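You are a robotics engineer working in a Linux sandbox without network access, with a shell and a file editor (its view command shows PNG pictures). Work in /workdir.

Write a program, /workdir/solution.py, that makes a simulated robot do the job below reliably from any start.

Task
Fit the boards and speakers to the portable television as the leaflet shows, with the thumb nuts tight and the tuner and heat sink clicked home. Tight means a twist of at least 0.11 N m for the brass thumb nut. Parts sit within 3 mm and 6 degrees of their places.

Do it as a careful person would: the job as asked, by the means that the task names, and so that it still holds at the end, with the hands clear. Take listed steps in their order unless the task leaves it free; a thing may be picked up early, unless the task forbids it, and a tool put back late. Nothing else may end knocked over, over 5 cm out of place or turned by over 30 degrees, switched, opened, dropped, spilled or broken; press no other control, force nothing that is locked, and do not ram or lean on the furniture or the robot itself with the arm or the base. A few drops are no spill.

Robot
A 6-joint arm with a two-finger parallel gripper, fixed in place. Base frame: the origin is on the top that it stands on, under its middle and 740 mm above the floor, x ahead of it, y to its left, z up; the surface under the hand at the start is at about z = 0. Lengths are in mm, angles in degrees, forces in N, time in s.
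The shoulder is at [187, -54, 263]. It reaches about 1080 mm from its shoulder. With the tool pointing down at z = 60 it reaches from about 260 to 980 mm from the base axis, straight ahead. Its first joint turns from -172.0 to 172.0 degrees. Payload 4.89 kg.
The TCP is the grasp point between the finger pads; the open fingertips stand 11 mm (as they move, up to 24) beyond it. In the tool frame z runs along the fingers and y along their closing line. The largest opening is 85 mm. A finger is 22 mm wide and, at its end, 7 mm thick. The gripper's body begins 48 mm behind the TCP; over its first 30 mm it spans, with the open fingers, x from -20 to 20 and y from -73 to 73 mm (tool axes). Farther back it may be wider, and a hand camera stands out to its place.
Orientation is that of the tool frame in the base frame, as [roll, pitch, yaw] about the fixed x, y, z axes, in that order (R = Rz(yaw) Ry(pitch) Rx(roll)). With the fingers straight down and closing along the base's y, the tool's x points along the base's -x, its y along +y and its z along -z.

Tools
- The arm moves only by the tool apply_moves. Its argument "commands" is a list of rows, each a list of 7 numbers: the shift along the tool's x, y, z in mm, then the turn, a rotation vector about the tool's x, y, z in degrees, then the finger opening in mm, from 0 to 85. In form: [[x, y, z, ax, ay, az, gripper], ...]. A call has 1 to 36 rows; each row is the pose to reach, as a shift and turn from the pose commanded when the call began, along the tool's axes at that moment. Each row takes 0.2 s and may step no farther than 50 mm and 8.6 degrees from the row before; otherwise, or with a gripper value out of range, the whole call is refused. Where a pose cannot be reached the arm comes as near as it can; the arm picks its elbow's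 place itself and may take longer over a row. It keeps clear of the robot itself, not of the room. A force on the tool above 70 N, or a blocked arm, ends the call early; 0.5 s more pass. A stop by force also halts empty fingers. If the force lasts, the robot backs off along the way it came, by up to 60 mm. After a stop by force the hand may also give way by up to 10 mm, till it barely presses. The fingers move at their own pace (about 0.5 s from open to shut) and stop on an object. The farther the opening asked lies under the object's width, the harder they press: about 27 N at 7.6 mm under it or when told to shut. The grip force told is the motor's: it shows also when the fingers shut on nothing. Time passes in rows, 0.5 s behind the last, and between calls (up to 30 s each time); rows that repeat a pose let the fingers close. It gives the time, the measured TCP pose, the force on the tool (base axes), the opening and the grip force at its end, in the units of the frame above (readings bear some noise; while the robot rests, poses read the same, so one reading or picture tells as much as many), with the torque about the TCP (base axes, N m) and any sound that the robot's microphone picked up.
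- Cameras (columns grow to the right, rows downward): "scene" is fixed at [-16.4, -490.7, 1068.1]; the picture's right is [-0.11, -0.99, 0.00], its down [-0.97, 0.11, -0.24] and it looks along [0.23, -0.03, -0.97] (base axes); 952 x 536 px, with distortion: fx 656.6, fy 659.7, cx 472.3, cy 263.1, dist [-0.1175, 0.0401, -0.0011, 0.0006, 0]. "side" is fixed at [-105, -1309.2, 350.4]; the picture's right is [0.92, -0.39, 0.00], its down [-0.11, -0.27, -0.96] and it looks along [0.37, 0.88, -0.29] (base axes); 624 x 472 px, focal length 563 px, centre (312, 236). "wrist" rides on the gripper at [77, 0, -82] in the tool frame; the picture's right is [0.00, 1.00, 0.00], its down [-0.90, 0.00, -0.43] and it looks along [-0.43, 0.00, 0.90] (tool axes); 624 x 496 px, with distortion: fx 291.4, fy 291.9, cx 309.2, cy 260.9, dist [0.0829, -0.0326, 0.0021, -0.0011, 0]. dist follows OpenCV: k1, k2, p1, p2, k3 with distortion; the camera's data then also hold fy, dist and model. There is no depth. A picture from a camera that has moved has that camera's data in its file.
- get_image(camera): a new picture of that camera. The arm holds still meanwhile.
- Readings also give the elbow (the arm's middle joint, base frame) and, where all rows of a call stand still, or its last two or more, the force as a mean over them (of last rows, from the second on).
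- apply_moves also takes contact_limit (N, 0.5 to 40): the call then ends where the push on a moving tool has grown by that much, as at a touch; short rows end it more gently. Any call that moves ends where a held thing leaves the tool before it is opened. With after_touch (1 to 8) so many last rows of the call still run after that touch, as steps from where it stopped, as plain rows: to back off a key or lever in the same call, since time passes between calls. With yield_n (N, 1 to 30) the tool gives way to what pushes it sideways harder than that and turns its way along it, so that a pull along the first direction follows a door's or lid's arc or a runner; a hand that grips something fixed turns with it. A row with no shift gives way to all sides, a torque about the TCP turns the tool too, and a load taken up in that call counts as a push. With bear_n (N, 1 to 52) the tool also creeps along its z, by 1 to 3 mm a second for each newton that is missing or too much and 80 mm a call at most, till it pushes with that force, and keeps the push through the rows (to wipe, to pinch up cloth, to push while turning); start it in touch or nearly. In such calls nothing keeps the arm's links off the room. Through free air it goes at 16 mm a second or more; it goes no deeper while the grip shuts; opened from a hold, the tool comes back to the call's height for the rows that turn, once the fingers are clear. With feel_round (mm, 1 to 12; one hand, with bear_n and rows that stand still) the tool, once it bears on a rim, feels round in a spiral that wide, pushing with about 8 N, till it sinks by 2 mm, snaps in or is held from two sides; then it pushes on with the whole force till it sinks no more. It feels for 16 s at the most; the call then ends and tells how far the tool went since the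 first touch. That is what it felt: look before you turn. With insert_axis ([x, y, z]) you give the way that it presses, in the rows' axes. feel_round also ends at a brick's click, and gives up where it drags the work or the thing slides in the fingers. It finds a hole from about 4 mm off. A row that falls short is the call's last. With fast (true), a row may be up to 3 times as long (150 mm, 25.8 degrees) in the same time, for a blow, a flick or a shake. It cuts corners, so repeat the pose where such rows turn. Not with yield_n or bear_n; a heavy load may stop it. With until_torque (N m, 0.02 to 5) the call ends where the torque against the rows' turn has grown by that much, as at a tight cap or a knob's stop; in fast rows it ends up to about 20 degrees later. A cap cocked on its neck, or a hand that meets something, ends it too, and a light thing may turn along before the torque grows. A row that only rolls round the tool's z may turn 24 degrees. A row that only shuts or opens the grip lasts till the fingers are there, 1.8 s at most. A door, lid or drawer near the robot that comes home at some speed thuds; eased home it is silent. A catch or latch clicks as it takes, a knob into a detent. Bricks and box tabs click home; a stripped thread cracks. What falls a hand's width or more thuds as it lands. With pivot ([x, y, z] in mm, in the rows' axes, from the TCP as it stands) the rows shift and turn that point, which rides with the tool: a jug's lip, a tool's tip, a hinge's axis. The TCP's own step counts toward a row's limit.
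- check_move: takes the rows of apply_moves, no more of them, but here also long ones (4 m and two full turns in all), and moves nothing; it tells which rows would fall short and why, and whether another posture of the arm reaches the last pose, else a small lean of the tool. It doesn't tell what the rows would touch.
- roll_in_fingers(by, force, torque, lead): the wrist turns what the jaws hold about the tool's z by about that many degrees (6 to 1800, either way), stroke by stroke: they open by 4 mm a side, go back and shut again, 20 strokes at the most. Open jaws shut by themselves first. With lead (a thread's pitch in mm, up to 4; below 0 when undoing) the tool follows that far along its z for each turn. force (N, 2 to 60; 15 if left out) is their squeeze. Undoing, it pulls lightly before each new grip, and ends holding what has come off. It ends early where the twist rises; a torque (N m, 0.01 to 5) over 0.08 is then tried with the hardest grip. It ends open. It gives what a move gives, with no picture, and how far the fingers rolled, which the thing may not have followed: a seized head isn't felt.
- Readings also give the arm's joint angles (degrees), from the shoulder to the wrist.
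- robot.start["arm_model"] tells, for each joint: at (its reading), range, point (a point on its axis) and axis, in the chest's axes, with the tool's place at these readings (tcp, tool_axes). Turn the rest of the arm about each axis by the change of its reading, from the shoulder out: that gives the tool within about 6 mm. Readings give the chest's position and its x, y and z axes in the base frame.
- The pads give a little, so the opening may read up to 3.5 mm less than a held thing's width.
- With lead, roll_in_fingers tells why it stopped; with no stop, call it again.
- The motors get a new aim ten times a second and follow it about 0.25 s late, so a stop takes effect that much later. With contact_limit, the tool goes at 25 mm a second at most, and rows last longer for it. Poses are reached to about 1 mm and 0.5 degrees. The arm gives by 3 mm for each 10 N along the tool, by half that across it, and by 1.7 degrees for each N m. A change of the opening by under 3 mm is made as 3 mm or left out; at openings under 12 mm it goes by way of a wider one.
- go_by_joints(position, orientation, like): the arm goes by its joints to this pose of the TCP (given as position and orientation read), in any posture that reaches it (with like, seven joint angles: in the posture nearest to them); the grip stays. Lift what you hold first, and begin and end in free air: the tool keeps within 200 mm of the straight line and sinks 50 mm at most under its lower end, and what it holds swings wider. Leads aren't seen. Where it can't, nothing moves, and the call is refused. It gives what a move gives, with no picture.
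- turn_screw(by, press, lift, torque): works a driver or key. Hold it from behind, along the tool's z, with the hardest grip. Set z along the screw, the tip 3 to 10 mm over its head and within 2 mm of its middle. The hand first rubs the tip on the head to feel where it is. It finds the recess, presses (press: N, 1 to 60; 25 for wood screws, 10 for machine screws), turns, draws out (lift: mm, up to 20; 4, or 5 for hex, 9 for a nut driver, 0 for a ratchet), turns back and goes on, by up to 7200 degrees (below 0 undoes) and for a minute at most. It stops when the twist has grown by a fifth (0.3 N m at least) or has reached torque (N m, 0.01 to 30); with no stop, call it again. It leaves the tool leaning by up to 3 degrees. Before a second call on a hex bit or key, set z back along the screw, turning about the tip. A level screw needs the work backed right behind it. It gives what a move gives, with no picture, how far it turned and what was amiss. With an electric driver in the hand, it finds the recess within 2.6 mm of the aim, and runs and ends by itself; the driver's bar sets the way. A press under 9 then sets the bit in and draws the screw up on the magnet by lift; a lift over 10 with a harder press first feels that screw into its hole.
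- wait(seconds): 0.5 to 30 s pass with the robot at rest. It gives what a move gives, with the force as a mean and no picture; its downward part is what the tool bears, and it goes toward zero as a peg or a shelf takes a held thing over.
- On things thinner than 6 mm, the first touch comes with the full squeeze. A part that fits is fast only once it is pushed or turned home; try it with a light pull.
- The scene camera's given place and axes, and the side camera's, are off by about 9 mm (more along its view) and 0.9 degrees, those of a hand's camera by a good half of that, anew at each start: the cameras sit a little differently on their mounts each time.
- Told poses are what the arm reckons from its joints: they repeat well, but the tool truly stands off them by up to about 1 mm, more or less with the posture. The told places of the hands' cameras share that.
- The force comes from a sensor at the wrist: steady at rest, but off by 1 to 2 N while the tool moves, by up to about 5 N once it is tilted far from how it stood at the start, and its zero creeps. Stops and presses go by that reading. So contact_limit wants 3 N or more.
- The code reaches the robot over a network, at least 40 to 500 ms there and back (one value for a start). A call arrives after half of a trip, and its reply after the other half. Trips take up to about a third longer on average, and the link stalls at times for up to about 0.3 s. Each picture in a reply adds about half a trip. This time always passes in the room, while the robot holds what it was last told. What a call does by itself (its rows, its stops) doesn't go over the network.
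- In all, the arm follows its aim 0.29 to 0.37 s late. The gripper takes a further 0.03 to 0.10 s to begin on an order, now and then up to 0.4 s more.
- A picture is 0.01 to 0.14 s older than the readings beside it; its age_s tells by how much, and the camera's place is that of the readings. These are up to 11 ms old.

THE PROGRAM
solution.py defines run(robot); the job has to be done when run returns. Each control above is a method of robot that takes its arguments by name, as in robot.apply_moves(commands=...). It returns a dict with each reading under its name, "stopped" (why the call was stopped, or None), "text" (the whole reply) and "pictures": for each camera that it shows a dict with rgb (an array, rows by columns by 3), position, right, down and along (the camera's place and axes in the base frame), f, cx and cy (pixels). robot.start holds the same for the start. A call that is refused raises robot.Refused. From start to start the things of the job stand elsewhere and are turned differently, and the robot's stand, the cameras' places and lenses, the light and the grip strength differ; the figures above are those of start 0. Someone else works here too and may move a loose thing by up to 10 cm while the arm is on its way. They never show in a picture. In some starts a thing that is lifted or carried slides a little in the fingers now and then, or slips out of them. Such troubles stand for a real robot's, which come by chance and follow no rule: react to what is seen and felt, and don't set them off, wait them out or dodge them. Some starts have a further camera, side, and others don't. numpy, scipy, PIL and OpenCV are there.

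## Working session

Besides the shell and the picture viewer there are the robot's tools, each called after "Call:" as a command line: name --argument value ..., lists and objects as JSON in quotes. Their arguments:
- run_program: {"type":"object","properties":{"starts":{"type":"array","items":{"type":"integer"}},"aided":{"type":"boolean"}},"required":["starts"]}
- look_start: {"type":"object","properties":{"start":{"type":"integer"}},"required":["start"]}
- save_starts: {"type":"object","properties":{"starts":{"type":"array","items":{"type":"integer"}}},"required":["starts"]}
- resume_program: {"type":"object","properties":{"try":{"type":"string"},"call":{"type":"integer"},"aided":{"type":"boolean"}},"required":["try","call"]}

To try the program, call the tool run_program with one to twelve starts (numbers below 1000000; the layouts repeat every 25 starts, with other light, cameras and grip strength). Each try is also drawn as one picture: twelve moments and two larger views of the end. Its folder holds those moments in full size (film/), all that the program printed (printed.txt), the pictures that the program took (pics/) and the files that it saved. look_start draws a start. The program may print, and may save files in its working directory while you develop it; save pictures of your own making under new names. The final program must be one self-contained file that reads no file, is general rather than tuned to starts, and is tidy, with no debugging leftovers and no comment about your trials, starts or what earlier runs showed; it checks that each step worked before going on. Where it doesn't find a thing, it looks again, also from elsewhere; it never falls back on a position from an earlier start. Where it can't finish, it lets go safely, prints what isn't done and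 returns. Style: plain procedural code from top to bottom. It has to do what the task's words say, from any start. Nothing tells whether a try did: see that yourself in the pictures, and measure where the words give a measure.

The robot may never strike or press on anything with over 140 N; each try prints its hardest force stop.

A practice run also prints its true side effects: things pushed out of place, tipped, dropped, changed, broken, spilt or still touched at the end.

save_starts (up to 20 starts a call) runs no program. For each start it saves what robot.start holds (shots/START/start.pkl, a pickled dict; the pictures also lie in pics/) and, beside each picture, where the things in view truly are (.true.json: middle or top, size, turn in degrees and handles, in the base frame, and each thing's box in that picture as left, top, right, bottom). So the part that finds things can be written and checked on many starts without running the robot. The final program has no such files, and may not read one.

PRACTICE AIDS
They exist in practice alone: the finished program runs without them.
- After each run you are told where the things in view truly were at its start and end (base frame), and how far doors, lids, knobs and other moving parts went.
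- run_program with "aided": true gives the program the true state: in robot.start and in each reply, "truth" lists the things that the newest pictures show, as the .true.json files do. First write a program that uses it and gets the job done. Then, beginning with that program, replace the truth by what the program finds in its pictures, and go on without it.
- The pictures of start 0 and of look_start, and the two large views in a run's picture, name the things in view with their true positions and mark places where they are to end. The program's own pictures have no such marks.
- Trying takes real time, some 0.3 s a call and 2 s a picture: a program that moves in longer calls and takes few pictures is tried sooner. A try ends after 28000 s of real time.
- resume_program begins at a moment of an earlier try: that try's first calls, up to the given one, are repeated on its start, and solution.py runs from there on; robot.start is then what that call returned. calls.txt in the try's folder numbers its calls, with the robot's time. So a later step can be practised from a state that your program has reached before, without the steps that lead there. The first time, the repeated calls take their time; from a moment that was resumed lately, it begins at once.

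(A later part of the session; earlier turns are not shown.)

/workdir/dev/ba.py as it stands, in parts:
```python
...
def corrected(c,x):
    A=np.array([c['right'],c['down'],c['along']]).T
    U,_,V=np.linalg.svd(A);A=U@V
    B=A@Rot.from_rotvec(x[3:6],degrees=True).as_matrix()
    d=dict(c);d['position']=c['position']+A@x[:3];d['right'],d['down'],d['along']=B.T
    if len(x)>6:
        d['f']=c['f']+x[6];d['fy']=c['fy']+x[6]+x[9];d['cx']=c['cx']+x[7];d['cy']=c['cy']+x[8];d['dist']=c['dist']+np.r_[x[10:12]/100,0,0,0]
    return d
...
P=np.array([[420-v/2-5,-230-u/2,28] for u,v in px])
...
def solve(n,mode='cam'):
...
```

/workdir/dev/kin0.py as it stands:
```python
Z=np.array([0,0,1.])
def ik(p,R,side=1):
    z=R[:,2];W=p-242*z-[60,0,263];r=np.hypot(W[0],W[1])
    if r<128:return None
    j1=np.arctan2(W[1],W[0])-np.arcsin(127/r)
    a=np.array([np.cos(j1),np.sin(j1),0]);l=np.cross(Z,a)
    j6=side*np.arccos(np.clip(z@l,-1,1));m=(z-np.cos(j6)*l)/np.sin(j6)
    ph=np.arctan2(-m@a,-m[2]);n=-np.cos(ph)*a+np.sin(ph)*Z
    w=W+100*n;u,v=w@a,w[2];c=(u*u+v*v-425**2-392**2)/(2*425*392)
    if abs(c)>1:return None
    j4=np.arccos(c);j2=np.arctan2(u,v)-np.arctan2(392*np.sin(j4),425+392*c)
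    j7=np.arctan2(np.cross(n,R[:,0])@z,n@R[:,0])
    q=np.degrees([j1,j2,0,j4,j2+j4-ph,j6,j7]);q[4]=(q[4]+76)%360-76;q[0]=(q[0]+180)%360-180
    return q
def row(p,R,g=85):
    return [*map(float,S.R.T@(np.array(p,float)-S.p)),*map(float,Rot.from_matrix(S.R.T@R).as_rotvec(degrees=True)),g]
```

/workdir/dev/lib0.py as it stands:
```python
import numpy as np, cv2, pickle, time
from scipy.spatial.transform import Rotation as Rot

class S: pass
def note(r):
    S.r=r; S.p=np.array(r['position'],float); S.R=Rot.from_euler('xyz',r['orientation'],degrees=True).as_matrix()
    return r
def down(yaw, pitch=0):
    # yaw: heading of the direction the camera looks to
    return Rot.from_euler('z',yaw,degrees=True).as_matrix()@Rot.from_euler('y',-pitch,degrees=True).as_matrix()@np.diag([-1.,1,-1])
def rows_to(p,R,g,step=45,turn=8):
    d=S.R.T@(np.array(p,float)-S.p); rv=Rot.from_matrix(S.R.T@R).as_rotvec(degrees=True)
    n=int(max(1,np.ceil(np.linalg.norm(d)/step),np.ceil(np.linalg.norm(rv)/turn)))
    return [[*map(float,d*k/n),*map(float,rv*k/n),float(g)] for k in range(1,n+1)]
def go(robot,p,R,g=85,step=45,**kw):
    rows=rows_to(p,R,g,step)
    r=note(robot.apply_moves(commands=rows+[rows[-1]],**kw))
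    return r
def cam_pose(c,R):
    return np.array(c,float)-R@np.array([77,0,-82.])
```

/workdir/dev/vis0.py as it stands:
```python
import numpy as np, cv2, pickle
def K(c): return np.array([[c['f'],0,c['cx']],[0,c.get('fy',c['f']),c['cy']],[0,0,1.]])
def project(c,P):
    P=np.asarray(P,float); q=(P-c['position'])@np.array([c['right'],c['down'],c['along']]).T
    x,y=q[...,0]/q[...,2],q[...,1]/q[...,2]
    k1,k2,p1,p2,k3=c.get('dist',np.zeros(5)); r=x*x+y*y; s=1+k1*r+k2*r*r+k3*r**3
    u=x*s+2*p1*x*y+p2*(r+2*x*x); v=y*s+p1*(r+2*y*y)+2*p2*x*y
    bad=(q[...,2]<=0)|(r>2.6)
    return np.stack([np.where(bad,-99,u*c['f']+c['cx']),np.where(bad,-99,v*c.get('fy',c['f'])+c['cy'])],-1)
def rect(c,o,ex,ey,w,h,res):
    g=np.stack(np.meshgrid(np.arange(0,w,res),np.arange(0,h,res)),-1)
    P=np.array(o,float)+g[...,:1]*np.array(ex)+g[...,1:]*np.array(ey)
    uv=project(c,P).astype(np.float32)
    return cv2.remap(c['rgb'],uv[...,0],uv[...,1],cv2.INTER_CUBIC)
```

```bash
cd /workdir; ls runs; cat runs/007*/printed.txt | cut -c1-420
```

```text
003_start21
004_start0
005_start0
006_start0
007_start0
007_start1
s [0.25 0.   0.  ] [ 0.15 -0.2  -0.1 ] [0. 0. 0.] [-77.2, 16.0, 0.0, 119.4, 135.5, 90.0, -77.2]
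s [0.5 0.  0. ] [-0.1 -0.2 -0.1] [0. 0. 0.] [-77.2, 16.0, 0.0, 119.4, 135.5, 90.0, -77.2]
s [0.75 0.   0.  ] [-0.35 -0.2  -0.1 ] [0. 0. 0.] [-77.2, 16.0, 0.0, 119.4, 135.5, 90.0, -77.2]
s [1. 0. 0.] [ 0.3 -0.2 -0.1] [0. 0. 0.] [-77.3, 16.0, 0.0, 119.5, 135.5, 90.0, -77.4]
s [1.25 0.   0.  ] [ 0.05 -0.3  -0.1 ] [0. 0. 0.] [-77.3, 16.0, 0.0, 119.5, 135.5, 90.0, -77.3]
s [1.5 0.  0. ] [-0.2 -0.3 -0.1] [0. 0. 0.] [-77.3, 16.0, 0.0, 119.5, 135.5, 90.0, -77.3]
s [1.75 0.   0.  ] [-0.45 -0.3  -0.1 ] [0. 0. 0.] [-77.3, 16.0, 0.0, 119.5, 135.5, 90.0, -77.3]
s [2. 0. 0.] [-0.7 -0.3 -0.1] [0. 0. 0.] [-77.3, 16.0, 0.0, 119.5, 135.5, 90.0, -77.3]
s [2.25 0.   0.  ] [-0.25  0.1  -0.1 ] [0. 0. 0.] [-77.4, 15.9, 0.0, 119.6, 135.5, 90.0, -77.5]
s [2.5 0.  0. ] [-0.5  0.1 -0. ] [0. 0. 0.] [-77.4, 15.9, 0.0, 119.6, 135.5, 90.0, -77.5]
s [2.75 0.   0.  ] [-0.75  0.1  -0.  ] [0. 0. 0.] [-77.4, 15.9, 0.0, 119.6, 135.5, 90.0, -77.5]
s [3. 0. 0.] [-1.   0.1 -0. ] [0. 0. 0.] [-77.4, 15.9, 0.0, 119.6, 135.5, 90.0, -77.5]
s [2.75 0.   0.  ] [-0.75  0.1  -0.  ] [0. 0. 0.] [-77.4, 15.9, 0.0, 119.6, 135.5, 90.0, -77.5]
s [2.5 0.  0. ] [-0.5  0.1 -0. ] [0. 0. 0.] [-77.4, 15.9, 0.0, 119.6, 135.5, 90.0, -77.5]
s [2.25 0.   0.  ] [-0.25  0.1  -0.  ] [0. 0. 0.] [-77.4, 15.9, 0.0, 119.6, 135.5, 90.0, -77.5]
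s [2. 0. 0.] [-0.   0.1 -0. ] [0. 0. 0.] [-77.4, 15.9, 0.0, 119.6, 135.5, 90.0, -77.5]
s [1.75 0.   0.  ] [-0.65 -0.3  -0.1 ] [0.  0.  0.1] [-77.3, 16.0, 0.0, 119.5, 135.5, 90.0, -77.3]
s [1.5 0.  0. ] [-0.3 -0.2 -0.1] [0. 0. 0.] [-77.3, 16.0, 0.0, 119.5, 135.5, 90.0, -77.3]
s [1.25 0.   0.  ] [-0.05 -0.2  -0.1 ] [0. 0. 0.] [-77.3, 16.0, 0.0, 119.5, 135.5, 90.0, -77.3]
s [1. 0. 0.] [ 0.2 -0.2 -0.1] [0. 0. 0.] [-77.3, 16.0, 0.0, 119.5, 135.5, 90.0, -77.3]
s [0.75 0.   0.  ] [ 0.45 -0.2  -0.1 ] [0. 0. 0.] [-77.3, 16.0, 0.0, 119.5, 135.5, 90.0, -77.3]
s [0.5 0.  0. ] [ 0.7 -0.2 -0.1] [0. 0. 0.] [-77.3, 16.0, 0.0, 119.5, 135.5, 90.0, -77.3]
s [0.25 0.   0.  ] [-0.15 -0.4   0.1 ] [0. 0. 0.] [-77.2, 16.1, 0.0, 119.4, 135.5, 90.0, -77.2]
s [0. 0. 0.] [ 0.2 -0.4  0. ] [0. 0. 0.] [-77.2, 16.0, 0.0, 119.4, 135.5, 90.0, -77.2]
s [0.   0.   0.25] [ 0.2  -0.4  -0.25] [0. 0. 0.] [-77.2, 16.0, 0.0, 119.4, 135.5, 90.0, -77.2]
s [0.  0.  0.5] [ 0.2 -0.4 -0.4] [0. 0. 0.] [-77.2, 16.0, 0.0, 119.4, 135.5, 90.0, -77.2]
s [0.   0.   0.75] [ 0.4  -0.2   0.25] [0. 0. 0.] [-77.2, 16.2, 0.0, 119.5, 135.7, 90.0, -77.2]
s [0. 0. 1.] [ 0.4 -0.2  0. ] [0. 0. 0.] [-77.2, 16.2, 0.0, 119.5, 135.7, 90.0, -77.2]
s [0.   0.   1.25] [ 0.4  -0.2  -0.25] [0. 0. 0.] [-77.2, 16.2, 0.0, 119.5, 135.7, 90.0, -77.2]
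s [0.  0.  1.5] [ 0.5 -0.2 -0.5] [0. 0. 0.] [-77.2, 16.2, 0.0, 119.5, 135.7, 90.0, -77.2]
s [0.   0.   1.75] [ 0.4  -0.2  -0.75] [0. 0. 0.] [-77.2, 16.2, 0.0, 119.5, 135.7, 90.0, -77.2]
s [0. 0. 2.] [ 0.1 -0.2  0.2] [0. 0. 0.] [-77.2, 16.3, 0.0, 119.5, 135.8, 90.0, -77.2]
s [0.   0.   2.25] [ 0.1  -0.2  -0.15] [0. 0. 0.] [-77.2, 16.3, 0.0, 119.5, 135.8, 90.0, -77.2]
s [0.  0.  2.5] [ 0.1 -0.2 -0.4] [0. 0. 0.] [-77.2, 16.3, 0.0, 119.5, 135.8, 90.0, -77.2]
s [0.   0.   2.75] [ 0.1  -0.2  -0.65] [0. 0. 0.] [-77.2, 16.3, 0.0, 119.5, 135.8, 90.0, -77.2]
s [0. 0. 3.] [ 0.1 -0.2 -0.9] [0. 0. 0.] [-77.2, 16.3, 0.0, 119.5, 135.8, 90.0, -77.2]
s [0.   0.   2.75] [ 0.1  -0.2  -0.65] [0. 0. 0.] [-77.2, 16.3, 0.0, 119.5, 135.8, 90.0, -77.2]
s [0.  0.  2.5] [ 0.1 -0.2 -0.4] [0. 0. 0.] [-77.2, 16.3, 0.0, 119.5, 135.8, 90.0, -77.2]
s [0.   0.   2.25] [ 0.1  -0.2  -0.15] [0. 0. 0.] [-77.2, 16.3, 0.0, 119.5, 135.8, 90.0, -77.2]
s [0. 0. 2.] [ 0.1 -0.2  0.1] [0. 0. 0.] [-77.2, 16.3, 0.0, 119.5, 135.8, 90.0, -77.2]
s [0.   0.   1.75] [ 0.1  -0.2   0.35] [0. 0. 0.] [-77.2, 16.3, 0.0, 119.5, 135.8, 90.0, -77.2]
s [0.  0.  1.5] [ 0.2 -0.3 -0.4] [0. 0. 0.] [-77.2, 16.2, 0.0, 119.5, 135.7, 90.0, -77.2]
s [0.   0.   1.25] [ 0.2  -0.3  -0.05] [0. 0. 0.] [-77.2, 16.2, 0.0, 119.5, 135.7, 90.0, -77.2]
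s [0. 0. 1.] [ 0.2 -0.3  0.2] [0. 0. 0.] [-77.2, 16.2, 0.0, 119.5, 135.7, 90.0, -77.2]
s [0.   0.   0.75] [ 0.2  -0.3   0.45] [0. 0. 0.] [-77.2, 16.2, 0.0, 119.5, 135.7, 90.0, -77.2]
s [0.  0.  0.5] [ 0.2 -0.3  0.7] [0. 0. 0.] [-77.2, 16.2, 0.0, 119.5, 135.7, 90.0, -77.2]
s [0.   0.   0.25] [ 0.2  -0.1   0.05] [0. 0. 0.] [-77.2, 16.1, 0.0, 119.4, 135.5, 90.0, -77.2]
s [0. 0. 0.] [ 0.2 -0.1  0.3] [0. 0. 0.] [-77.2, 16.1, 0.0, 119.4, 135.5, 90.0, -77.2]
up [ 0.27 -0.46  0.  ] [-0.07 -0.44  0.1 ] [0. 0. 0.] [-77.2, 16.1, 0.0, 119.3, 135.4, 90.0, -77.2]
up [-0.64 -1.43  0.  ] [-0.05 -0.37  0.7 ] [0. 0. 0.] [-77.1, 16.3, 0.0, 119.2, 135.5, 90.0, -77.2]
up [-0.02 -0.6   0.  ] [ 0.42 -0.2   0.3 ] [0. 0. 0.] [-77.2, 16.1, 0.0, 119.4, 135.5, 90.0, -77.3]
up [ 0.2  -0.14  0.  ] [0.   0.04 0.1 ] [0. 0. 0.] [-77.2, 16.0, 0.0, 119.4, 135.5, 90.0, -77.2]
up [0.28 0.73 0.  ] [ 0.42 -0.33  0.3 ] [0.  0.  0.1] [-77.2, 16.0, 0.0, 119.6, 135.6, 90.0, -77.3]
up [ 0.91 -0.27  0.  ] [ 0.49 -0.43  0.2 ] [0. 0. 0.] [-77.3, 16.1, 0.0, 119.4, 135.5, 90.0, -77.4]
up [ 1.63 -1.2   0.  ] [-0.03 -0.8   0.  ] [0. 0. 0.] [-77.4, 16.1, 0.0, 119.3, 135.4, 90.0, -77.4]
up [ 2.09 -1.85  0.  ] [ 0.71 -0.15  0.2 ] [0. 0. 0.] [-77.5, 16.1, 0.0, 119.4, 135.5, 90.0, -77.5]
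side [ 2.82 -1.77  0.  ] [0.49 0.07 0.1 ] [0. 0. 0.] [-77.5, 16.0, 0.0, 119.5, 135.5, 90.0, -77.6]
side [ 2.41 -1.92  0.  ] [ 0.19 -0.07  0.1 ] [0. 0. 0.] [-77.5, 16.1, 0.0, 119.3, 135.4, 90.0, -77.5]
side [ 1.47 -2.67  0.  ] [0.63 0.08 0.1 ] [0. 0. 0.] [-77.4, 16.2, 0.0, 119.2, 135.4, 90.0, -77.5]
side [ 1.81 -2.38  0.  ] [ 0.39 -0.12  0.1 ] [0. 0. 0.] [-77.5, 16.2, 0.0, 119.2, 135.4, 90.0, -77.5]
side [ 2.04 -2.61  0.  ] [0.36 0.11 0.1 ] [0. 0. 0.] [-77.5, 16.2, 0.0, 119.2, 135.4, 90.0, -77.5]
side [ 3.04 -1.65  0.  ] [ 0.17 -0.05  0.  ] [0. 0. 0.] [-77.5, 16.0, 0.0, 119.4, 135.4, 90.0, -77.6]
side [ 3.41 -1.35  0.  ] [ 0.19 -0.05  0.  ] [0. 0. 0.] [-77.6, 16.0, 0.0, 119.5, 135.5, 90.0, -77.6]
side [ 3.79 -1.57  0.  ] [-0.08 -0.12  0.8 ] [0. 0. 0.] [-77.6, 16.1, 0.0, 119.5, 135.6, 90.0, -77.7]
rand [ 3.06 -1.13  0.  ] [ 0.05 -0.27  0.5 ] [0. 0. 0.] [-77.5, 16.1, 0.0, 119.5, 135.6, 90.0, -77.6]
rand [ 3.83 -0.26  0.  ] [ 0.47 -0.13 -0.2 ] [0. 0. 0.] [-77.6, 15.8, 0.0, 119.7, 135.6, 90.0, -77.7]
rand [ 4.02 -0.58  0.  ] [ 0.38 -0.11  0.6 ] [0. 0. 0.] [-77.7, 15.9, 0.0, 119.7, 135.7, 90.0, -77.7]
rand [ 4.27 -1.41  0.  ] [-0.37 -0.28  0.8 ] [0. 0. 0.] [-77.6, 16.1, 0.0, 119.5, 135.6, 90.0, -77.7]
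rand [ 5.02 -2.3   0.  ] [ 0.48 -0.69  0.5 ] [0. 0. 0.] [-77.8, 16.1, 0.0, 119.5, 135.6, 90.0, -77.9]
rand [ 5.62 -2.84  0.  ] [ 0.39 -0.15 -0.3 ] [0. 0. 0.] [-77.9, 16.0, 0.0, 119.5, 135.5, 90.0, -78.0]
rand [ 4.8  -2.68  0.  ] [ 0.21  0.18 -0.2 ] [0. 0. 0.] [-77.8, 16.0, 0.0, 119.5, 135.5, 90.0, -77.8]
rand [ 5.68 -2.95  0.  ] [ 0.02 -0.04  0.8 ] [0. 0. 0.] [-77.9, 16.1, 0.0, 119.5, 135.6, 90.0, -77.9]
slow [ 5.56 -2.04  0.  ] [ 0.34 -0.55  0.6 ] [0. 0. 0.] [-77.9, 16.0, 0.0, 119.6, 135.6, 90.0, -77.9]
slow [ 5.56 -2.19  0.  ] [ 0.44 -0.3  -0.4 ] [0. 0. 0.] [-77.9, 15.9, 0.0, 119.5, 135.4, 90.0, -77.9]
slow [ 5.8 -1.2  0. ] [ 0.   -0.09  0.7 ] [0. 0. 0.] [-77.8, 15.9, 0.0, 119.8, 135.7, 90.0, -77.9]
slow [ 6.7  -1.28  0.  ] [0.3  0.39 0.  ] [0. 0. 0.] [-78.0, 15.8, 0.0, 119.8, 135.6, 90.0, -78.0]
slow [ 7.22 -1.28  0.  ] [ 0.59 -0.11 -0.3 ] [0. 0. 0.] [-78.1, 15.7, 0.0, 119.8, 135.5, 90.0, -78.1]
slow [ 7.27 -0.71  0.  ] [ 0.53  0.12 -0.2 ] [0. 0. 0.] [-78.1, 15.6, 0.0, 120.0, 135.6, 90.0, -78.1]
slow [ 7.1  -0.24  0.  ] [ 1.   -0.25  0.6 ] [0. 0. 0.] [-78.1, 15.7, 0.0, 120.0, 135.7, 90.0, -78.1]
slow [7.53 0.62 0.  ] [0.47 0.29 0.5 ] [0. 0. 0.] [-78.0, 15.6, 0.0, 120.2, 135.8, 90.0, -78.1]
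s [0.25 0.   0.  ] [-0.55  0.1  -0.1 ] [0. 0. 0.] [-77.2, 16.0, 0.0, 119.5, 135.6, 90.0, -77.2]
s [0.5 0.  0. ] [-0.8  0.1 -0.1] [0. 0. 0.] [-77.2, 16.0, 0.0, 119.5, 135.6, 90.0, -77.2]
s [0.75 0.   0.  ] [-1.05  0.1  -0.1 ] [0. 0. 0.] [-77.2, 16.0, 0.0, 119.5, 135.5, 90.0, -77.2]
s [1. 0. 0.] [-1.3  0.1 -0.1] [0. 0. 0.] [-77.2, 16.0, 0.0, 119.5, 135.5, 90.0, -77.2]
s [1.25 0.   0.  ] [-1.55  0.1  -0.1 ] [0. 0. 0.] [-77.2, 16.0, 0.0, 119.5, 135.5, 90.0, -77.2]
s [1.5 0.  0. ] [-0.8 -0.1 -0.3] [0. 0. 0.] [-77.3, 16.0, 0.0, 119.6, 135.6, 90.0, -77.3]
s [1.75 0.   0.  ] [-1.05 -0.1  -0.3 ] [0. 0. 0.] [-77.3, 16.0, 0.0, 119.6, 135.6, 90.0, -77.3]
s [2. 0. 0.] [-1.3 -0.1 -0.3] [0. 0. 0.] [-77.3, 16.0, 0.0, 119.6, 135.6, 90.0, -77.3]
s [2.25 0.   0.  ] [-1.55 -0.1  -0.3 ] [0. 0. 0.] [-77.3, 16.0, 0.0, 119.6, 135.6, 90.0, -77.3]
s [2.5 0.  0. ] [-1.8 -0.1 -0.3] [0. 0. 0.] [-77.3, 16.0, 0.0, 119.6, 135.6, 90.0, -77.3]
s [2.75 0.   0.  ] [-0.95 -0.3  -0.2 ] [0. 0. 0.] [-77.5, 15.9, 0.0, 119.6, 135.6, 90.0, -77.5]
s [3. 0. 0.] [-1.2 -0.3 -0.1] [0. 0. 0.] [-77.5, 15.9, 0.0, 119.6, 135.6, 90.0, -77.4]
s [2.75 0.   0.  ] [-0.95 -0.3  -0.1 ] [0. 0. 0.] [-77.5, 15.9, 0.0, 119.6, 135.6, 90.0, -77.4]
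s [2.5 0.  0. ] [-0.7 -0.3 -0.1] [0. 0. 0.] [-77.5, 15.9, 0.0, 119.6, 135.6, 90.0, -77.4]
s [2.25 0.   0.  ] [-0.45 -0.3  -0.1 ] [0. 0. 0.] [-77.5, 15.9, 0.0, 119.6, 135.6, 90.0, -77.4]
s [2. 0. 0.] [-1.4 -0.2 -0.1] [0. 0. 0.] [-77.3, 16.0, 0.0, 119.6, 135.6, 90.0, -77.3]
s [1.75 0.   0.  ] [-1.05 -0.2  -0.1 ] [0. 0. 0.] [-77.3, 16.0, 0.0, 119.6, 135.6, 90.0, -77.3]
s [1.5 0.  0. ] [-0.8 -0.2 -0.1] [0. 0. 0.] [-77.3, 16.0, 0.0, 119.6, 135.6, 90.0, -77.3]
s [1.25 0.   0.  ] [-0.55 -0.2  -0.1 ] [0. 0. 0.] [-77.3, 16.0, 0.0, 119.6, 135.6, 90.0, -77.3]
s [1. 0. 0.] [-0.3 -0.2 -0.1] [0. 0. 0.] [-77.3, 16.0, 0.0, 119.6, 135.6, 90.0, -77.3]
s [0.75 0.   0.  ] [-1.05  0.1  -0.  ] [0. 0. 0.] [-77.2, 16.0, 0.0, 119.5, 135.6, 90.0, -77.2]
s [0.5 0.  0. ] [-0.7  0.1 -0. ] [0. 0. 0.] [-77.2, 16.0, 0.0, 119.5, 135.6, 90.0, -77.2]
s [0.25 0.   0.  ] [-0.45  0.1  -0.  ] [0. 0. 0.] [-77.2, 16.0, 0.0, 119.5, 135.6, 90.0, -77.2]
s [0. 0. 0.] [-0.2  0.1 -0. ] [0. 0. 0.] [-77.2, 16.0, 0.0, 119.5, 135.6, 90.0, -77.2]
s [0.   0.   0.25] [-0.2   0.1  -0.25] [0. 0. 0.] [-77.2, 16.0, 0.0, 119.5, 135.6, 90.0, -77.2]
s [0.  0.  0.5] [-0.2  0.1 -0.5] [0. 0. 0.] [-77.2, 16.0, 0.0, 119.5, 135.6, 90.0, -77.2]
s [0.   0.   0.75] [-0.2   0.1  -0.75] [0. 0. 0.] [-77.2, 16.0, 0.0, 119.5, 135.6, 90.0, -77.2]
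s [0. 0. 1.] [-0.2  0.1 -1. ] [0. 0. 0.] [-77.2, 16.0, 0.0, 119.5, 135.6, 90.0, -77.2]
s [0.   0.   1.25] [-0.4   0.2  -0.15] [0. 0. 0.] [-77.2, 16.1, 0.0, 119.6, 135.7, 90.0, -77.2]
s [0.  0.  1.5] [-0.4  0.2 -0.4] [0. 0. 0.] [-77.2, 16.1, 0.0, 119.6, 135.7, 90.0, -77.2]
s [0.   0.   1.75] [-0.4   0.2  -0.65] [0. 0. 0.] [-77.2, 16.1, 0.0, 119.6, 135.7, 90.0, -77.2]
s [0. 0. 2.] [-0.4  0.2 -0.9] [0. 0. 0.] [-77.2, 16.1, 0.0, 119.6, 135.7, 90.0, -77.2]
s [0.   0.   2.25] [-0.4   0.2  -1.15] [0. 0. 0.] [-77.2, 16.1, 0.0, 119.6, 135.7, 90.0, -77.2]
s [0.  0.  2.5] [-0.1  0.3 -0.6] [0. 0. 0.] [-77.2, 16.2, 0.0, 119.6, 135.9, 90.0, -77.2]
s [0.   0.   2.75] [-0.1   0.3  -0.85] [0. 0. 0.] [-77.2, 16.2, 0.0, 119.6, 135.9, 90.0, -77.2]
s [0. 0. 3.] [-0.1  0.3 -1.1] [0. 0. 0.] [-77.2, 16.2, 0.0, 119.6, 135.9, 90.0, -77.2]
s [0.   0.   2.75] [-0.2   0.3  -0.85] [0. 0. 0.] [-77.2, 16.2, 0.0, 119.6, 135.9, 90.0, -77.2]
s [0.  0.  2.5] [-0.1  0.3 -0.6] [0. 0. 0.] [-77.2, 16.2, 0.0, 119.6, 135.9, 90.0, -77.2]
s [0.   0.   2.25] [-0.1   0.3  -0.35] [0. 0. 0.] [-77.2, 16.2, 0.0, 119.6, 135.9, 90.0, -77.2]
s [0. 0. 2.] [-0.3  0.2 -1. ] [0. 0. 0.] [-77.2, 16.1, 0.0, 119.6, 135.7, 90.0, -77.2]
s [0.   0.   1.75] [-0.3   0.2  -0.75] [0. 0. 0.] [-77.2, 16.1, 0.0, 119.6, 135.8, 90.0, -77.2]
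s [0.  0.  1.5] [-0.3  0.2 -0.5] [0. 0. 0.] [-77.2, 16.1, 0.0, 119.6, 135.8, 90.0, -77.2]
s [0.   0.   1.25] [-0.3   0.2  -0.25] [0. 0. 0.] [-77.2, 16.1, 0.0, 119.6, 135.8, 90.0, -77.2]
s [0. 0. 1.] [-0.3  0.2  0. ] [0. 0. 0.] [-77.2, 16.1, 0.0, 119.6, 135.7, 90.0, -77.2]
s [0.   0.   0.75] [-0.3  -0.   -0.95] [0. 0. 0.] [-77.2, 16.0, 0.0, 119.5, 135.6, 90.0, -77.2]
s [0.  0.  0.5] [-0.3 -0.  -0.6] [0. 0. 0.] [-77.2, 16.0, 0.0, 119.5, 135.6, 90.0, -77.2]
s [0.   0.   0.25] [-0.3  -0.   -0.35] [0. 0. 0.] [-77.2, 16.0, 0.0, 119.5, 135.6, 90.0, -77.2]
s [0. 0. 0.] [-0.3 -0.  -0.1] [0. 0. 0.] [-77.2, 16.0, 0.0, 119.5, 135.6, 90.0, -77.2]
up [ 0.27 -0.46  0.  ] [-0.67  0.26 -0.6 ] [0. 0. 0.] [-77.2, 16.0, 0.0, 119.4, 135.5, 90.0, -77.2]
up [-0.64 -1.43  0.  ] [-0.16  0.13 -0.4 ] [0. 0. 0.] [-77.2, 16.1, 0.0, 119.3, 135.4, 90.0, -77.2]
up [-0.02 -0.6   0.  ] [-0.48  0.3  -0.4 ] [0. 0. 0.] [-77.2, 16.0, 0.0, 119.4, 135.5, 90.0, -77.2]
up [ 0.2  -0.14  0.  ] [-0.7   0.24 -0.5 ] [0. 0. 0.] [-77.2, 16.0, 0.0, 119.5, 135.5, 90.0, -77.2]
up [0.28 0.73 0.  ] [-0.48  0.17 -0.3 ] [0. 0. 0.] [-77.2, 15.9, 0.0, 119.6, 135.5, 90.0, -77.2]
up [ 0.91 -0.27  0.  ] [-0.61 -0.03 -0.3 ] [0. 0. 0.] [-77.3, 16.0, 0.0, 119.4, 135.5, 90.0, -77.3]
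up [ 1.63 -1.2   0.  ] [-0.33  0.3  -0.7 ] [0. 0. 0.] [-77.4, 15.9, 0.0, 119.5, 135.5, 90.0, -77.4]
up [ 2.09 -1.85  0.  ] [-0.69  0.15 -0.1 ] [0. 0. 0.] [-77.4, 16.1, 0.0, 119.4, 135.5, 90.0, -77.4]
side [ 2.82 -1.77  0.  ] [-0.42  0.57 -0.2 ] [0. 0. 0.] [-77.5, 16.0, 0.0, 119.5, 135.6, 90.0, -77.5]
side [ 2.41 -1.92  0.  ] [-0.21  0.42 -0.2 ] [0. 0. 0.] [-77.5, 16.0, 0.0, 119.5, 135.5, 90.0, -77.5]
side [ 1.47 -2.67  0.  ] [-0.67  0.27  0.  ] [0. 0. 0.] [-77.4, 16.2, 0.0, 119.2, 135.5, 90.0, -77.4]
side [ 1.81 -2.38  0.  ] [-0.91 -0.02  0.  ] [0. 0. 0.] [-77.4, 16.2, 0.0, 119.2, 135.5, 90.0, -77.4]
side [ 2.04 -2.61  0.  ] [-0.74  0.61 -0.1 ] [0. 0. 0.] [-77.5, 16.1, 0.0, 119.3, 135.5, 90.0, -77.5]
side [ 3.04 -1.65  0.  ] [-0.54  0.15  0.1 ] [0. 0. 0.] [-77.6, 16.0, 0.0, 119.5, 135.5, 90.0, -77.6]
side [ 3.41 -1.35  0.  ] [-0.91  0.45 -0.1 ] [0. 0. 0.] [-77.6, 15.9, 0.0, 119.6, 135.6, 90.0, -77.6]
side [ 3.79 -1.57  0.  ] [-0.79  0.17 -0.1 ] [0. 0. 0.] [-77.6, 15.9, 0.0, 119.6, 135.6, 90.0, -77.6]
rand [ 3.06 -1.13  0.  ] [-0.56  0.43 -0.2 ] [0. 0. 0.] [-77.6, 15.9, 0.0, 119.6, 135.6, 90.0, -77.6]
rand [ 3.83 -0.26  0.  ] [-0.13  0.36 -0.3 ] [ 0.1 -0.   0. ] [-77.6, 15.8, 0.0, 119.8, 135.6, 90.0, -77.6]
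rand [ 4.02 -0.58  0.  ] [-0.62 -0.12 -0.4 ] [ 0.1 -0.   0. ] [-77.7, 15.8, 0.0, 119.6, 135.5, 90.0, -77.6]
rand [ 4.27 -1.41  0.  ] [-0.57  0.61 -0.3 ] [0. 0. 0.] [-77.7, 15.8, 0.0, 119.7, 135.5, 90.0, -77.7]
rand [ 5.02 -2.3   0.  ] [-0.12  0.1  -0.1 ] [0. 0. 0.] [-77.9, 16.0, 0.0, 119.6, 135.6, 90.0, -77.9]
rand [ 5.62 -2.84  0.  ] [-0.32  0.54 -0.5 ] [0. 0. 0.] [-77.9, 15.9, 0.0, 119.6, 135.5, 90.0, -77.9]
rand [ 4.8  -2.68  0.  ] [-0.3  -0.22 -0.3 ] [ 0.1 -0.   0. ] [-77.8, 16.0, 0.0, 119.5, 135.5, 90.0, -77.8]
rand [ 5.68 -2.95  0.  ] [-0.88  0.45 -0.6 ] [-0.  -0.1  0. ] [-77.9, 15.9, 0.0, 119.5, 135.5, 90.0, -77.9]
slow [ 5.56 -2.04  0.  ] [-0.56  0.64 -0.3 ] [0. 0. 0.] [-77.8, 15.8, 0.0, 119.7, 135.6, 90.0, -77.8]
slow [ 5.56 -2.19  0.  ] [-0.56  0.79  0.2 ] [0. 0. 0.] [-77.8, 15.9, 0.0, 119.7, 135.6, 90.0, -77.8]
slow [ 5.8 -1.2  0. ] [-0.6  0.7 -0.3] [0. 0. 0.] [-77.9, 15.8, 0.0, 119.8, 135.6, 90.0, -77.8]
slow [ 6.7  -1.28  0.  ] [-0.4   0.58 -0.4 ] [0. 0. 0.] [-78.0, 15.7, 0.0, 119.9, 135.6, 90.0, -78.0]
slow [ 7.22 -1.28  0.  ] [-0.92  0.48 -0.5 ] [0. 0. 0.] [-78.0, 15.7, 0.0, 119.9, 135.6, 90.0, -78.0]
slow [ 7.27 -0.71  0.  ] [-0.67  0.81 -0.6 ] [0. 0. 0.] [-78.0, 15.6, 0.0, 120.0, 135.6, 90.0, -78.0]
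slow [ 7.1  -0.24  0.  ] [-0.4   0.44 -0.2 ] [0. 0. 0.] [-78.0, 15.6, 0.0, 120.0, 135.7, 90.0, -78.0]
slow [7.53 0.62 0.  ] [-0.53  0.68 -0.3 ] [0. 0. 0.] [-78.0, 15.5, 0.0, 120.2, 135.7, 90.0, -78.0]
```

```bash
cd /workdir && cat > dev/e5.py <<'EOF'
def run(robot):
    t0=time.time()
    note(robot.start)
    out=[]
    def shot(tag,p,R,g=85):
        r=go(robot,p,R,g)
        q=robot.get_image(camera='wrist')
        if np.linalg.norm(S.p-p)>3: print(tag,'SHORT',np.round(S.p-p,1),r['text'][:200])
        out.append(dict(tag=tag,r={k:v for k,v in r.items() if k!='truth'},c=q['pictures']['wrist']))
    def at(tag,target,yaw,dist,ang=15,pitch=0,g=85):
        R=down(yaw,pitch); a=np.radians(ang); y=np.radians(yaw)
        c=np.array(target,float)-dist*np.array([np.sin(a)*np.cos(y),np.sin(a)*np.sin(y),-np.cos(a)])
        shot(tag,cam_pose(c,R),R,g)
    tv=[268,-440,30]
    at('tv',tv,0,280,30,20)
    at('tv',tv,0,280,-10,-20)
    at('tv',tv,-90,300,-10,-20)
    at('tv',tv,-90,280,30,20)
    for g in (85,70,56,40,25,12,0):
        shot('fingers',np.array([60,-480,150.]),down(0),g)
    for g in (0,13,20,36,56,62,85):
        go(robot,[60,-480,32],down(0),g)
        r=go(robot,[60,-480,5],down(0),g,contact_limit=4)
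        print('touch',g,r['opening'],r['position'],r['contact_force'],r['stopped'])
        go(robot,[60,-480,40],down(0),g)
    go(robot,[100,-480,200],down(0))
    go(robot,[330,-300,200],down(0))
    for t in ([260,-200,18],[290,-130,18],[330,-60,18],[411,-191,20]):
        for yaw in (0,40):
            R=down(yaw); shot('boards',np.array(t)+[50,0,110],R)
    shot('boards',np.array([330,-150,230.]),down(0))
    shot('boards',np.array([330,-150,230.]),down(90))
    shot('boards',np.array([300,-200,130.]),down(90))
    shot('boards',np.array([330,-100,150.]),down(90))
    shot('high',np.array([330,-300,400.]),down(0))
    for y in (-300,-550,-750):
        shot('high',np.array([280,y,450.]),down(0,10))
    shot('high',np.array([200,-750,450.]),down(-90,10))
    shot('high',np.array([150,-700,300.]),down(-45,20))
    pickle.dump(out,open('out.pkl','wb'))
    print(time.time()-t0,t0)
EOF
cat dev/lib0.py dev/kin0.py dev/e5.py > solution.py
```

```text
(no output)
```

Call:
run_program --starts '[0]'

```text
start 0: the program ran to its end; ended at 88 s after 81 calls; force stops 0; side effects: none; picture: runs/008_start0/film.png
truly, at the start (base frame, mm): white spacer middle [198.0, -813.0, 6.0], turned -177.0 degrees; blue bush middle [41.0, -798.0, 5.0], turned 176.0 degrees; white spacer middle [145.0, -792.0, 6.0], turned -52.0 degrees; blue bush middle [64.0, -655.0, 5.0], turned -121.0 degrees; white spacer middle [173.0, -682.0, 6.0], turned -92.0 degrees; blue bush middle [73.0, -570.0, 5.0], turned 80.0 degrees; white spacer middle [104.0, -631.0, 6.0], turned -170.0 degrees; blue bush middle [108.0, -876.0, 5.0], turned -144.0 degrees; slim speaker middle [411.0, -191.0, 12.0], turned 164.0 degrees; slim speaker middle [316.0, -737.0, 12.0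], turned 166.0 degrees; brown supply board middle [232.0, -180.0, 28.0], turned 0.0 degrees; green signal board middle [232.0, -90.0, 23.0], turned 0.0 degrees; brass thumb nut middle [324.0, -799.0, 7.0], turned -24.0 degrees; brass thumb nut middle [280.0, -801.0, 7.0], turned -101.0 degrees; brass thumb nut middle [239.0, -671.0, 7.0], turned -133.0 degrees; brass thumb nut middle [383.0, -846.0, 7.0], turned -92.0 degrees
truly, at the end (base frame, mm): white spacer middle [198.0, -813.0, 6.0], turned -177.0 degrees; blue bush middle [41.0, -798.0, 5.0], turned 176.0 degrees; white spacer middle [145.0, -792.0, 6.0], turned -52.0 degrees; blue bush middle [64.0, -655.0, 5.0], turned -121.0 degrees; white spacer middle [173.0, -682.0, 6.0], turned -92.0 degrees; blue bush middle [73.0, -570.0, 5.0], turned 80.0 degrees; white spacer middle [104.0, -631.0, 6.0], turned -170.0 degrees; blue bush middle [108.0, -876.0, 5.0], turned -144.0 degrees; slim speaker middle [411.0, -191.0, 12.0], turned 164.0 degrees; slim speaker middle [316.0, -737.0, 12.0], turned 166.0 degrees; brown supply board middle [232.0, -180.0, 28.0], turned 0.0 degrees; green signal board middle [232.0, -90.0, 23.0], turned 0.0 degrees; brass thumb nut middle [324.0, -799.0, 7.0], turned -24.0 degrees; brass thumb nut middle [280.0, -801.0, 7.0], turned -101.0 degrees; brass thumb nut middle [239.0, -671.0, 7.0], turned -133.0 degrees; brass thumb nut middle [383.0, -846.0, 7.0], turned -92.0 degrees
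touch 0 0.0 [59.8, -479.9, 24.0] [0.4, 0.1, 2.0] stopped in row 1: the force on the tool changed by as much as was asked; the commanded pose now lies on the row's line, as far along as the tool got
touch 13 12.9 [59.6, -479.9, 24.3] [-0.2, -0.2, 1.0] stopped in row 1: the force on the tool changed by as much as was asked; the commanded pose now lies on the row's line, as far along as the tool got
touch 20 19.9 [60.4, -480.4, 24.3] [-0.4, -0.1, 1.4] stopped in row 1: the force on the tool changed by as much as was asked; the commanded pose now lies on the row's line, as far along as the tool got
touch 36 35.9 [60.6, -479.5, 23.1] [-0.2, 0.1, 1.2] stopped in row 1: the force on the tool changed by as much as was asked; the commanded pose now lies on the row's line, as far along as the tool got
touch 56 56.2 [60.0, -480.5, 20.0] [0.3, -0.4, 1.5] stopped in row 1: the force on the tool changed by as much as was asked; the commanded pose now lies on the row's line, as far along as the tool got
touch 62 62.0 [60.0, -480.6, 18.3] [0.0, 0.4, 1.3] stopped in row 1: the force on the tool changed by as much as was asked; the commanded pose now lies on the row's line, as far along as the tool got
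touch 85 85.0 [60.3, -479.9, 11.1] [-0.3, 0.4, 0.5] stopped in row 2: the force on the tool changed by as much as was asked; the commanded pose now lies on the row's line, as far along as the tool got
137.6401331424713 1798070638.1968763
```

```bash
cd /workdir && cat > dev/ba2.py <<'EOF'
import sys; sys.path.insert(0,'/workdir/dev')
import ba
from ba import *
np.set_printoptions(suppress=True,linewidth=200)
o8=pickle.load(open('/workdir/runs/008_start0/out.pkl','rb'))
ba.out[:]=o8[:4]+ba.out[:18]
P0=ba.P.copy()
for n,m in ((6,'tcp'),(12,'cam'),(6,'cam')):
    ba.P=P0.copy();x,obs,e=solve(n,m)
print([round(float(np.sqrt(np.mean([e[j]**2 for j,o in enumerate(obs) if o[0]==k]))),2) for k in range(22)])
pickle.dump((x,ba.P),open('/workdir/dev/cal0.pkl','wb'))
ims=[o['c']['rgb'][:,:,::-1] for o in o8]
sel=[6,9,11,12,13,14,15,19,21]
cv2.imwrite('/workdir/pics/a.png',np.vstack([np.hstack([ims[i] for i in sel[k*3:k*3+3]]) for k in range(3)]))
EOF
python3 dev/ba2.py
```

```text
tcp 85 rms 0.22725435006654293 0.14046256531102586 [-4.83 -1.79 -5.58 -0.06 -0.19  0.31]
[[ 369.32 -279.66   33.73]
 [ 369.35 -439.83   33.66]
 [ 369.47 -599.83   34.13]
 [ 165.22 -279.83   33.85]
 [ 165.32 -439.79   33.83]
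 [ 165.48 -599.67   33.99]]
cam 85 rms 0.2745127758859815 0.11861505721836352 [-4.81 -1.4  -6.49  0.03 -0.23  0.27  0.24 -0.34 -0.52 -0.01 -0.13  0.04]
[[ 370.02 -280.38   34.23]
 [ 370.13 -440.46   34.2 ]
 [ 370.42 -600.76   34.2 ]
 [ 166.03 -280.67   34.3 ]
 [ 166.13 -440.62   34.17]
 [ 166.27 -600.64   34.26]]
cam 85 rms 0.2901737947559977 0.13905031771483323 [-4.74 -1.25 -6.47 -0.03 -0.2   0.28]
[[ 369.97 -280.42   34.3 ]
 [ 370.09 -440.48   34.25]
 [ 370.34 -600.66   34.39]
 [ 166.08 -280.73   34.37]
 [ 166.14 -440.62   34.21]
 [ 166.33 -600.5    34.42]]
[0.14, 0.18, 0.37, 0.25, 0.51, 0.11, 0.12, 0.17, 0.18, 0.11, 0.17, 0.15, 0.16, 0.87, 0.17, 0.23, 0.22, 0.19, 0.13, 0.16, 0.28, 0.17]
```

View /workdir/pics/a.png

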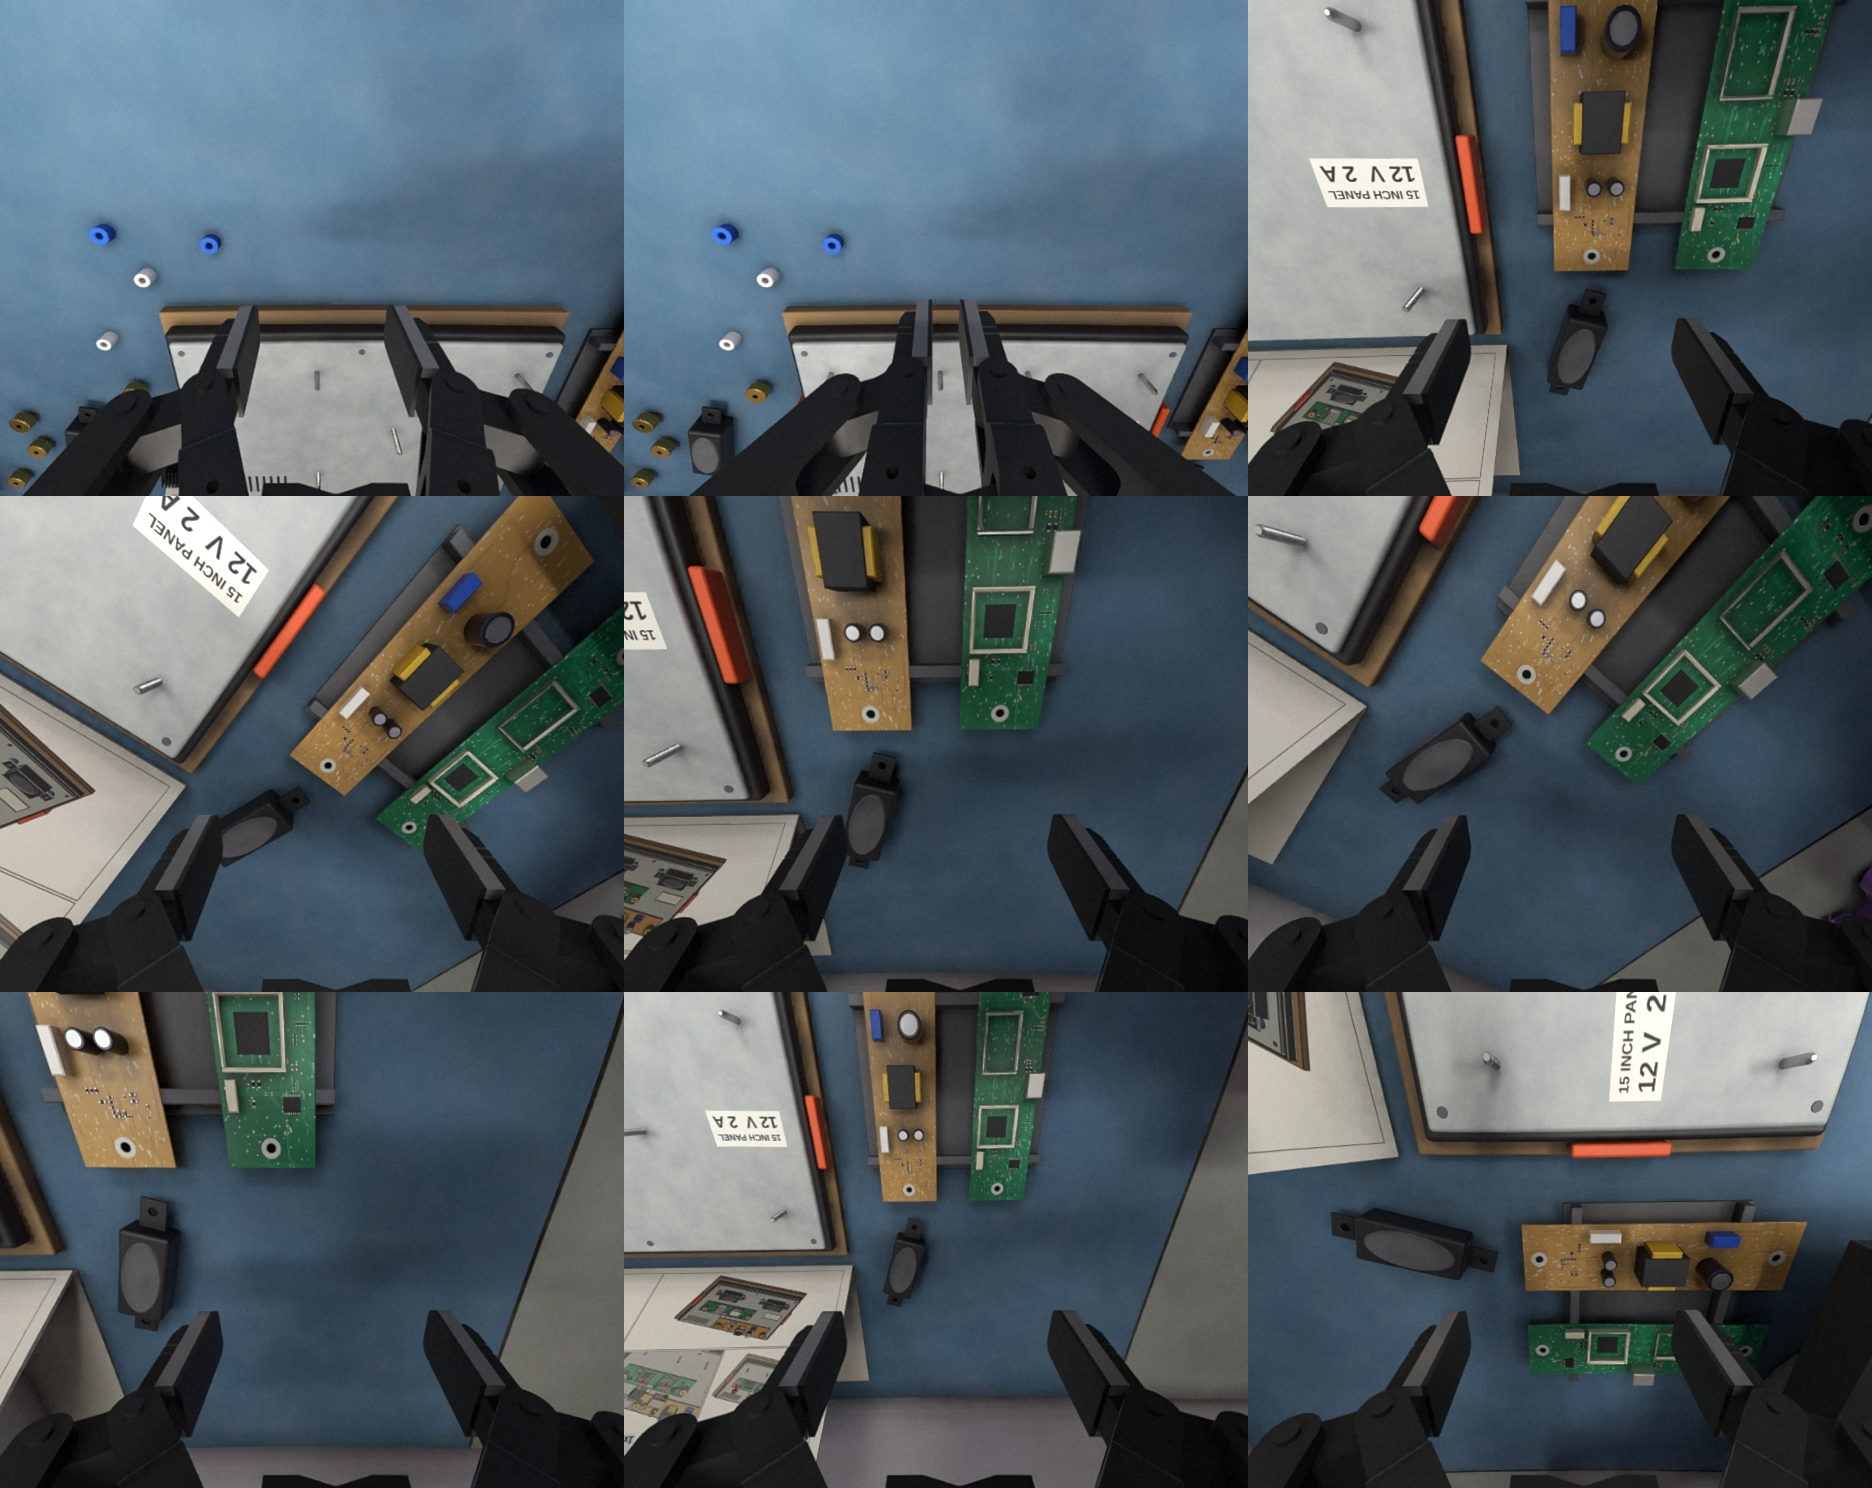

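```bash
cd /workdir && cat > dev/meas.py <<'EOF'
import sys; sys.path.insert(0,'/workdir/dev')
from ba import *
np.set_printoptions(suppress=True,linewidth=200,precision=2)
X,DOTS=pickle.load(open('/workdir/dev/cal0.pkl','rb'))
A=[corrected(o['c'],X) for o in pickle.load(open('/workdir/runs/005_start0/out.pkl','rb'))]
B=[corrected(o['c'],X) for o in pickle.load(open('/workdir/runs/008_start0/out.pkl','rb'))]
def ortho(c,cen,ex,w,h,res,grid=10,gain=1):
    ex=np.array(ex,float);ey=np.cross([0,0,1],ex)
    im=rect(c,np.array(cen)-ex*w/2+ey*h/2,ex,-ey,w,h,res)[:,:,::-1]
    im=np.ascontiguousarray(np.clip(im*float(gain),0,255).astype(np.uint8))
    for x in range(-int(w/2//grid)*grid,int(w/2)+1,grid):
        for y in range(-int(h/2//grid)*grid,int(h/2)+1,grid):
            cv2.circle(im,(int(round((x+w/2)/res)),int(round((h/2-y)/res))),2 if x*y==0 else 1,(0,0,255) if x*y else (255,0,255),-1)
    return im
def sweep(cs,cen,half,zs,res=.3):
    sc=[]
    for z in zs:
        ims=[rect(c,[cen[0]-half,cen[1]-half,z],[1,0,0],[0,1,0],2*half,2*half,res).astype(float).mean(2) for c in cs]
        ims=[(i-i.mean())/(i.std()+1e-6) for i in ims]
        sc.append(np.mean([np.mean(a*b) for k,a in enumerate(ims) for b in ims[:k]]))
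    return zs[int(np.argmax(sc))],round(max(sc),2)
EOF
python3 - <<'EOF'
import sys; sys.path.insert(0,'/workdir/dev')
from meas import *
zs=np.arange(0,60,.2)
cs=[B[i] for i in (11,12,13,14,19,21)]
print('brown pad',sweep(cs,(320,-180.5),8,zs),'green pad',sweep(cs,(320,-90.5),8,zs))
print('frame',sweep([B[i] for i in (11,13,14,19)],(262+16,-90-18),4,zs))
print('spk ear',sweep([A[i] for i in (24,25,26,27,28,29)],(316-48.5,-737+12),7,zs) ,sweep([A[i] for i in (22,24,25,27,28)],(316+48.5,-737-12),7,zs))
print('spk top',sweep([A[i] for i in (22,26,27,28)],(316,-737),14,zs))
print('tuner',sweep([A[i] for i in (24,25,26,27)],(402,-733),9,zs))
print('nut',sweep([A[i] for i in (23,26,27,28,29)],(239,-671.5),5,zs))
print('spacer',sweep([A[i] for i in (30,31,32)],(104,-631.5),5,zs))
ims=[ortho(B[i],(232.2,y,18),(1,0,0),220,76,.125) for i,y in ((12,-180.5),(21,-180.5),(11,-90.5),(14,-90.5))]
cv2.imwrite('/workdir/pics/a.png',np.vstack(ims))
EOF
```

```text
brown pad (np.float64(17.400000000000002), np.float64(0.95)) green pad (np.float64(17.6), np.float64(0.96))
frame (np.float64(21.400000000000002), np.float64(0.96))
spk ear (np.float64(12.4), np.float64(0.28)) (np.float64(12.4), np.float64(0.79))
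spk top (np.float64(23.400000000000002), np.float64(0.79))
tuner (np.float64(15.4), np.float64(0.93))
nut (np.float64(14.200000000000001), np.float64(0.95))
spacer (np.float64(11.200000000000001), np.float64(0.84))
```

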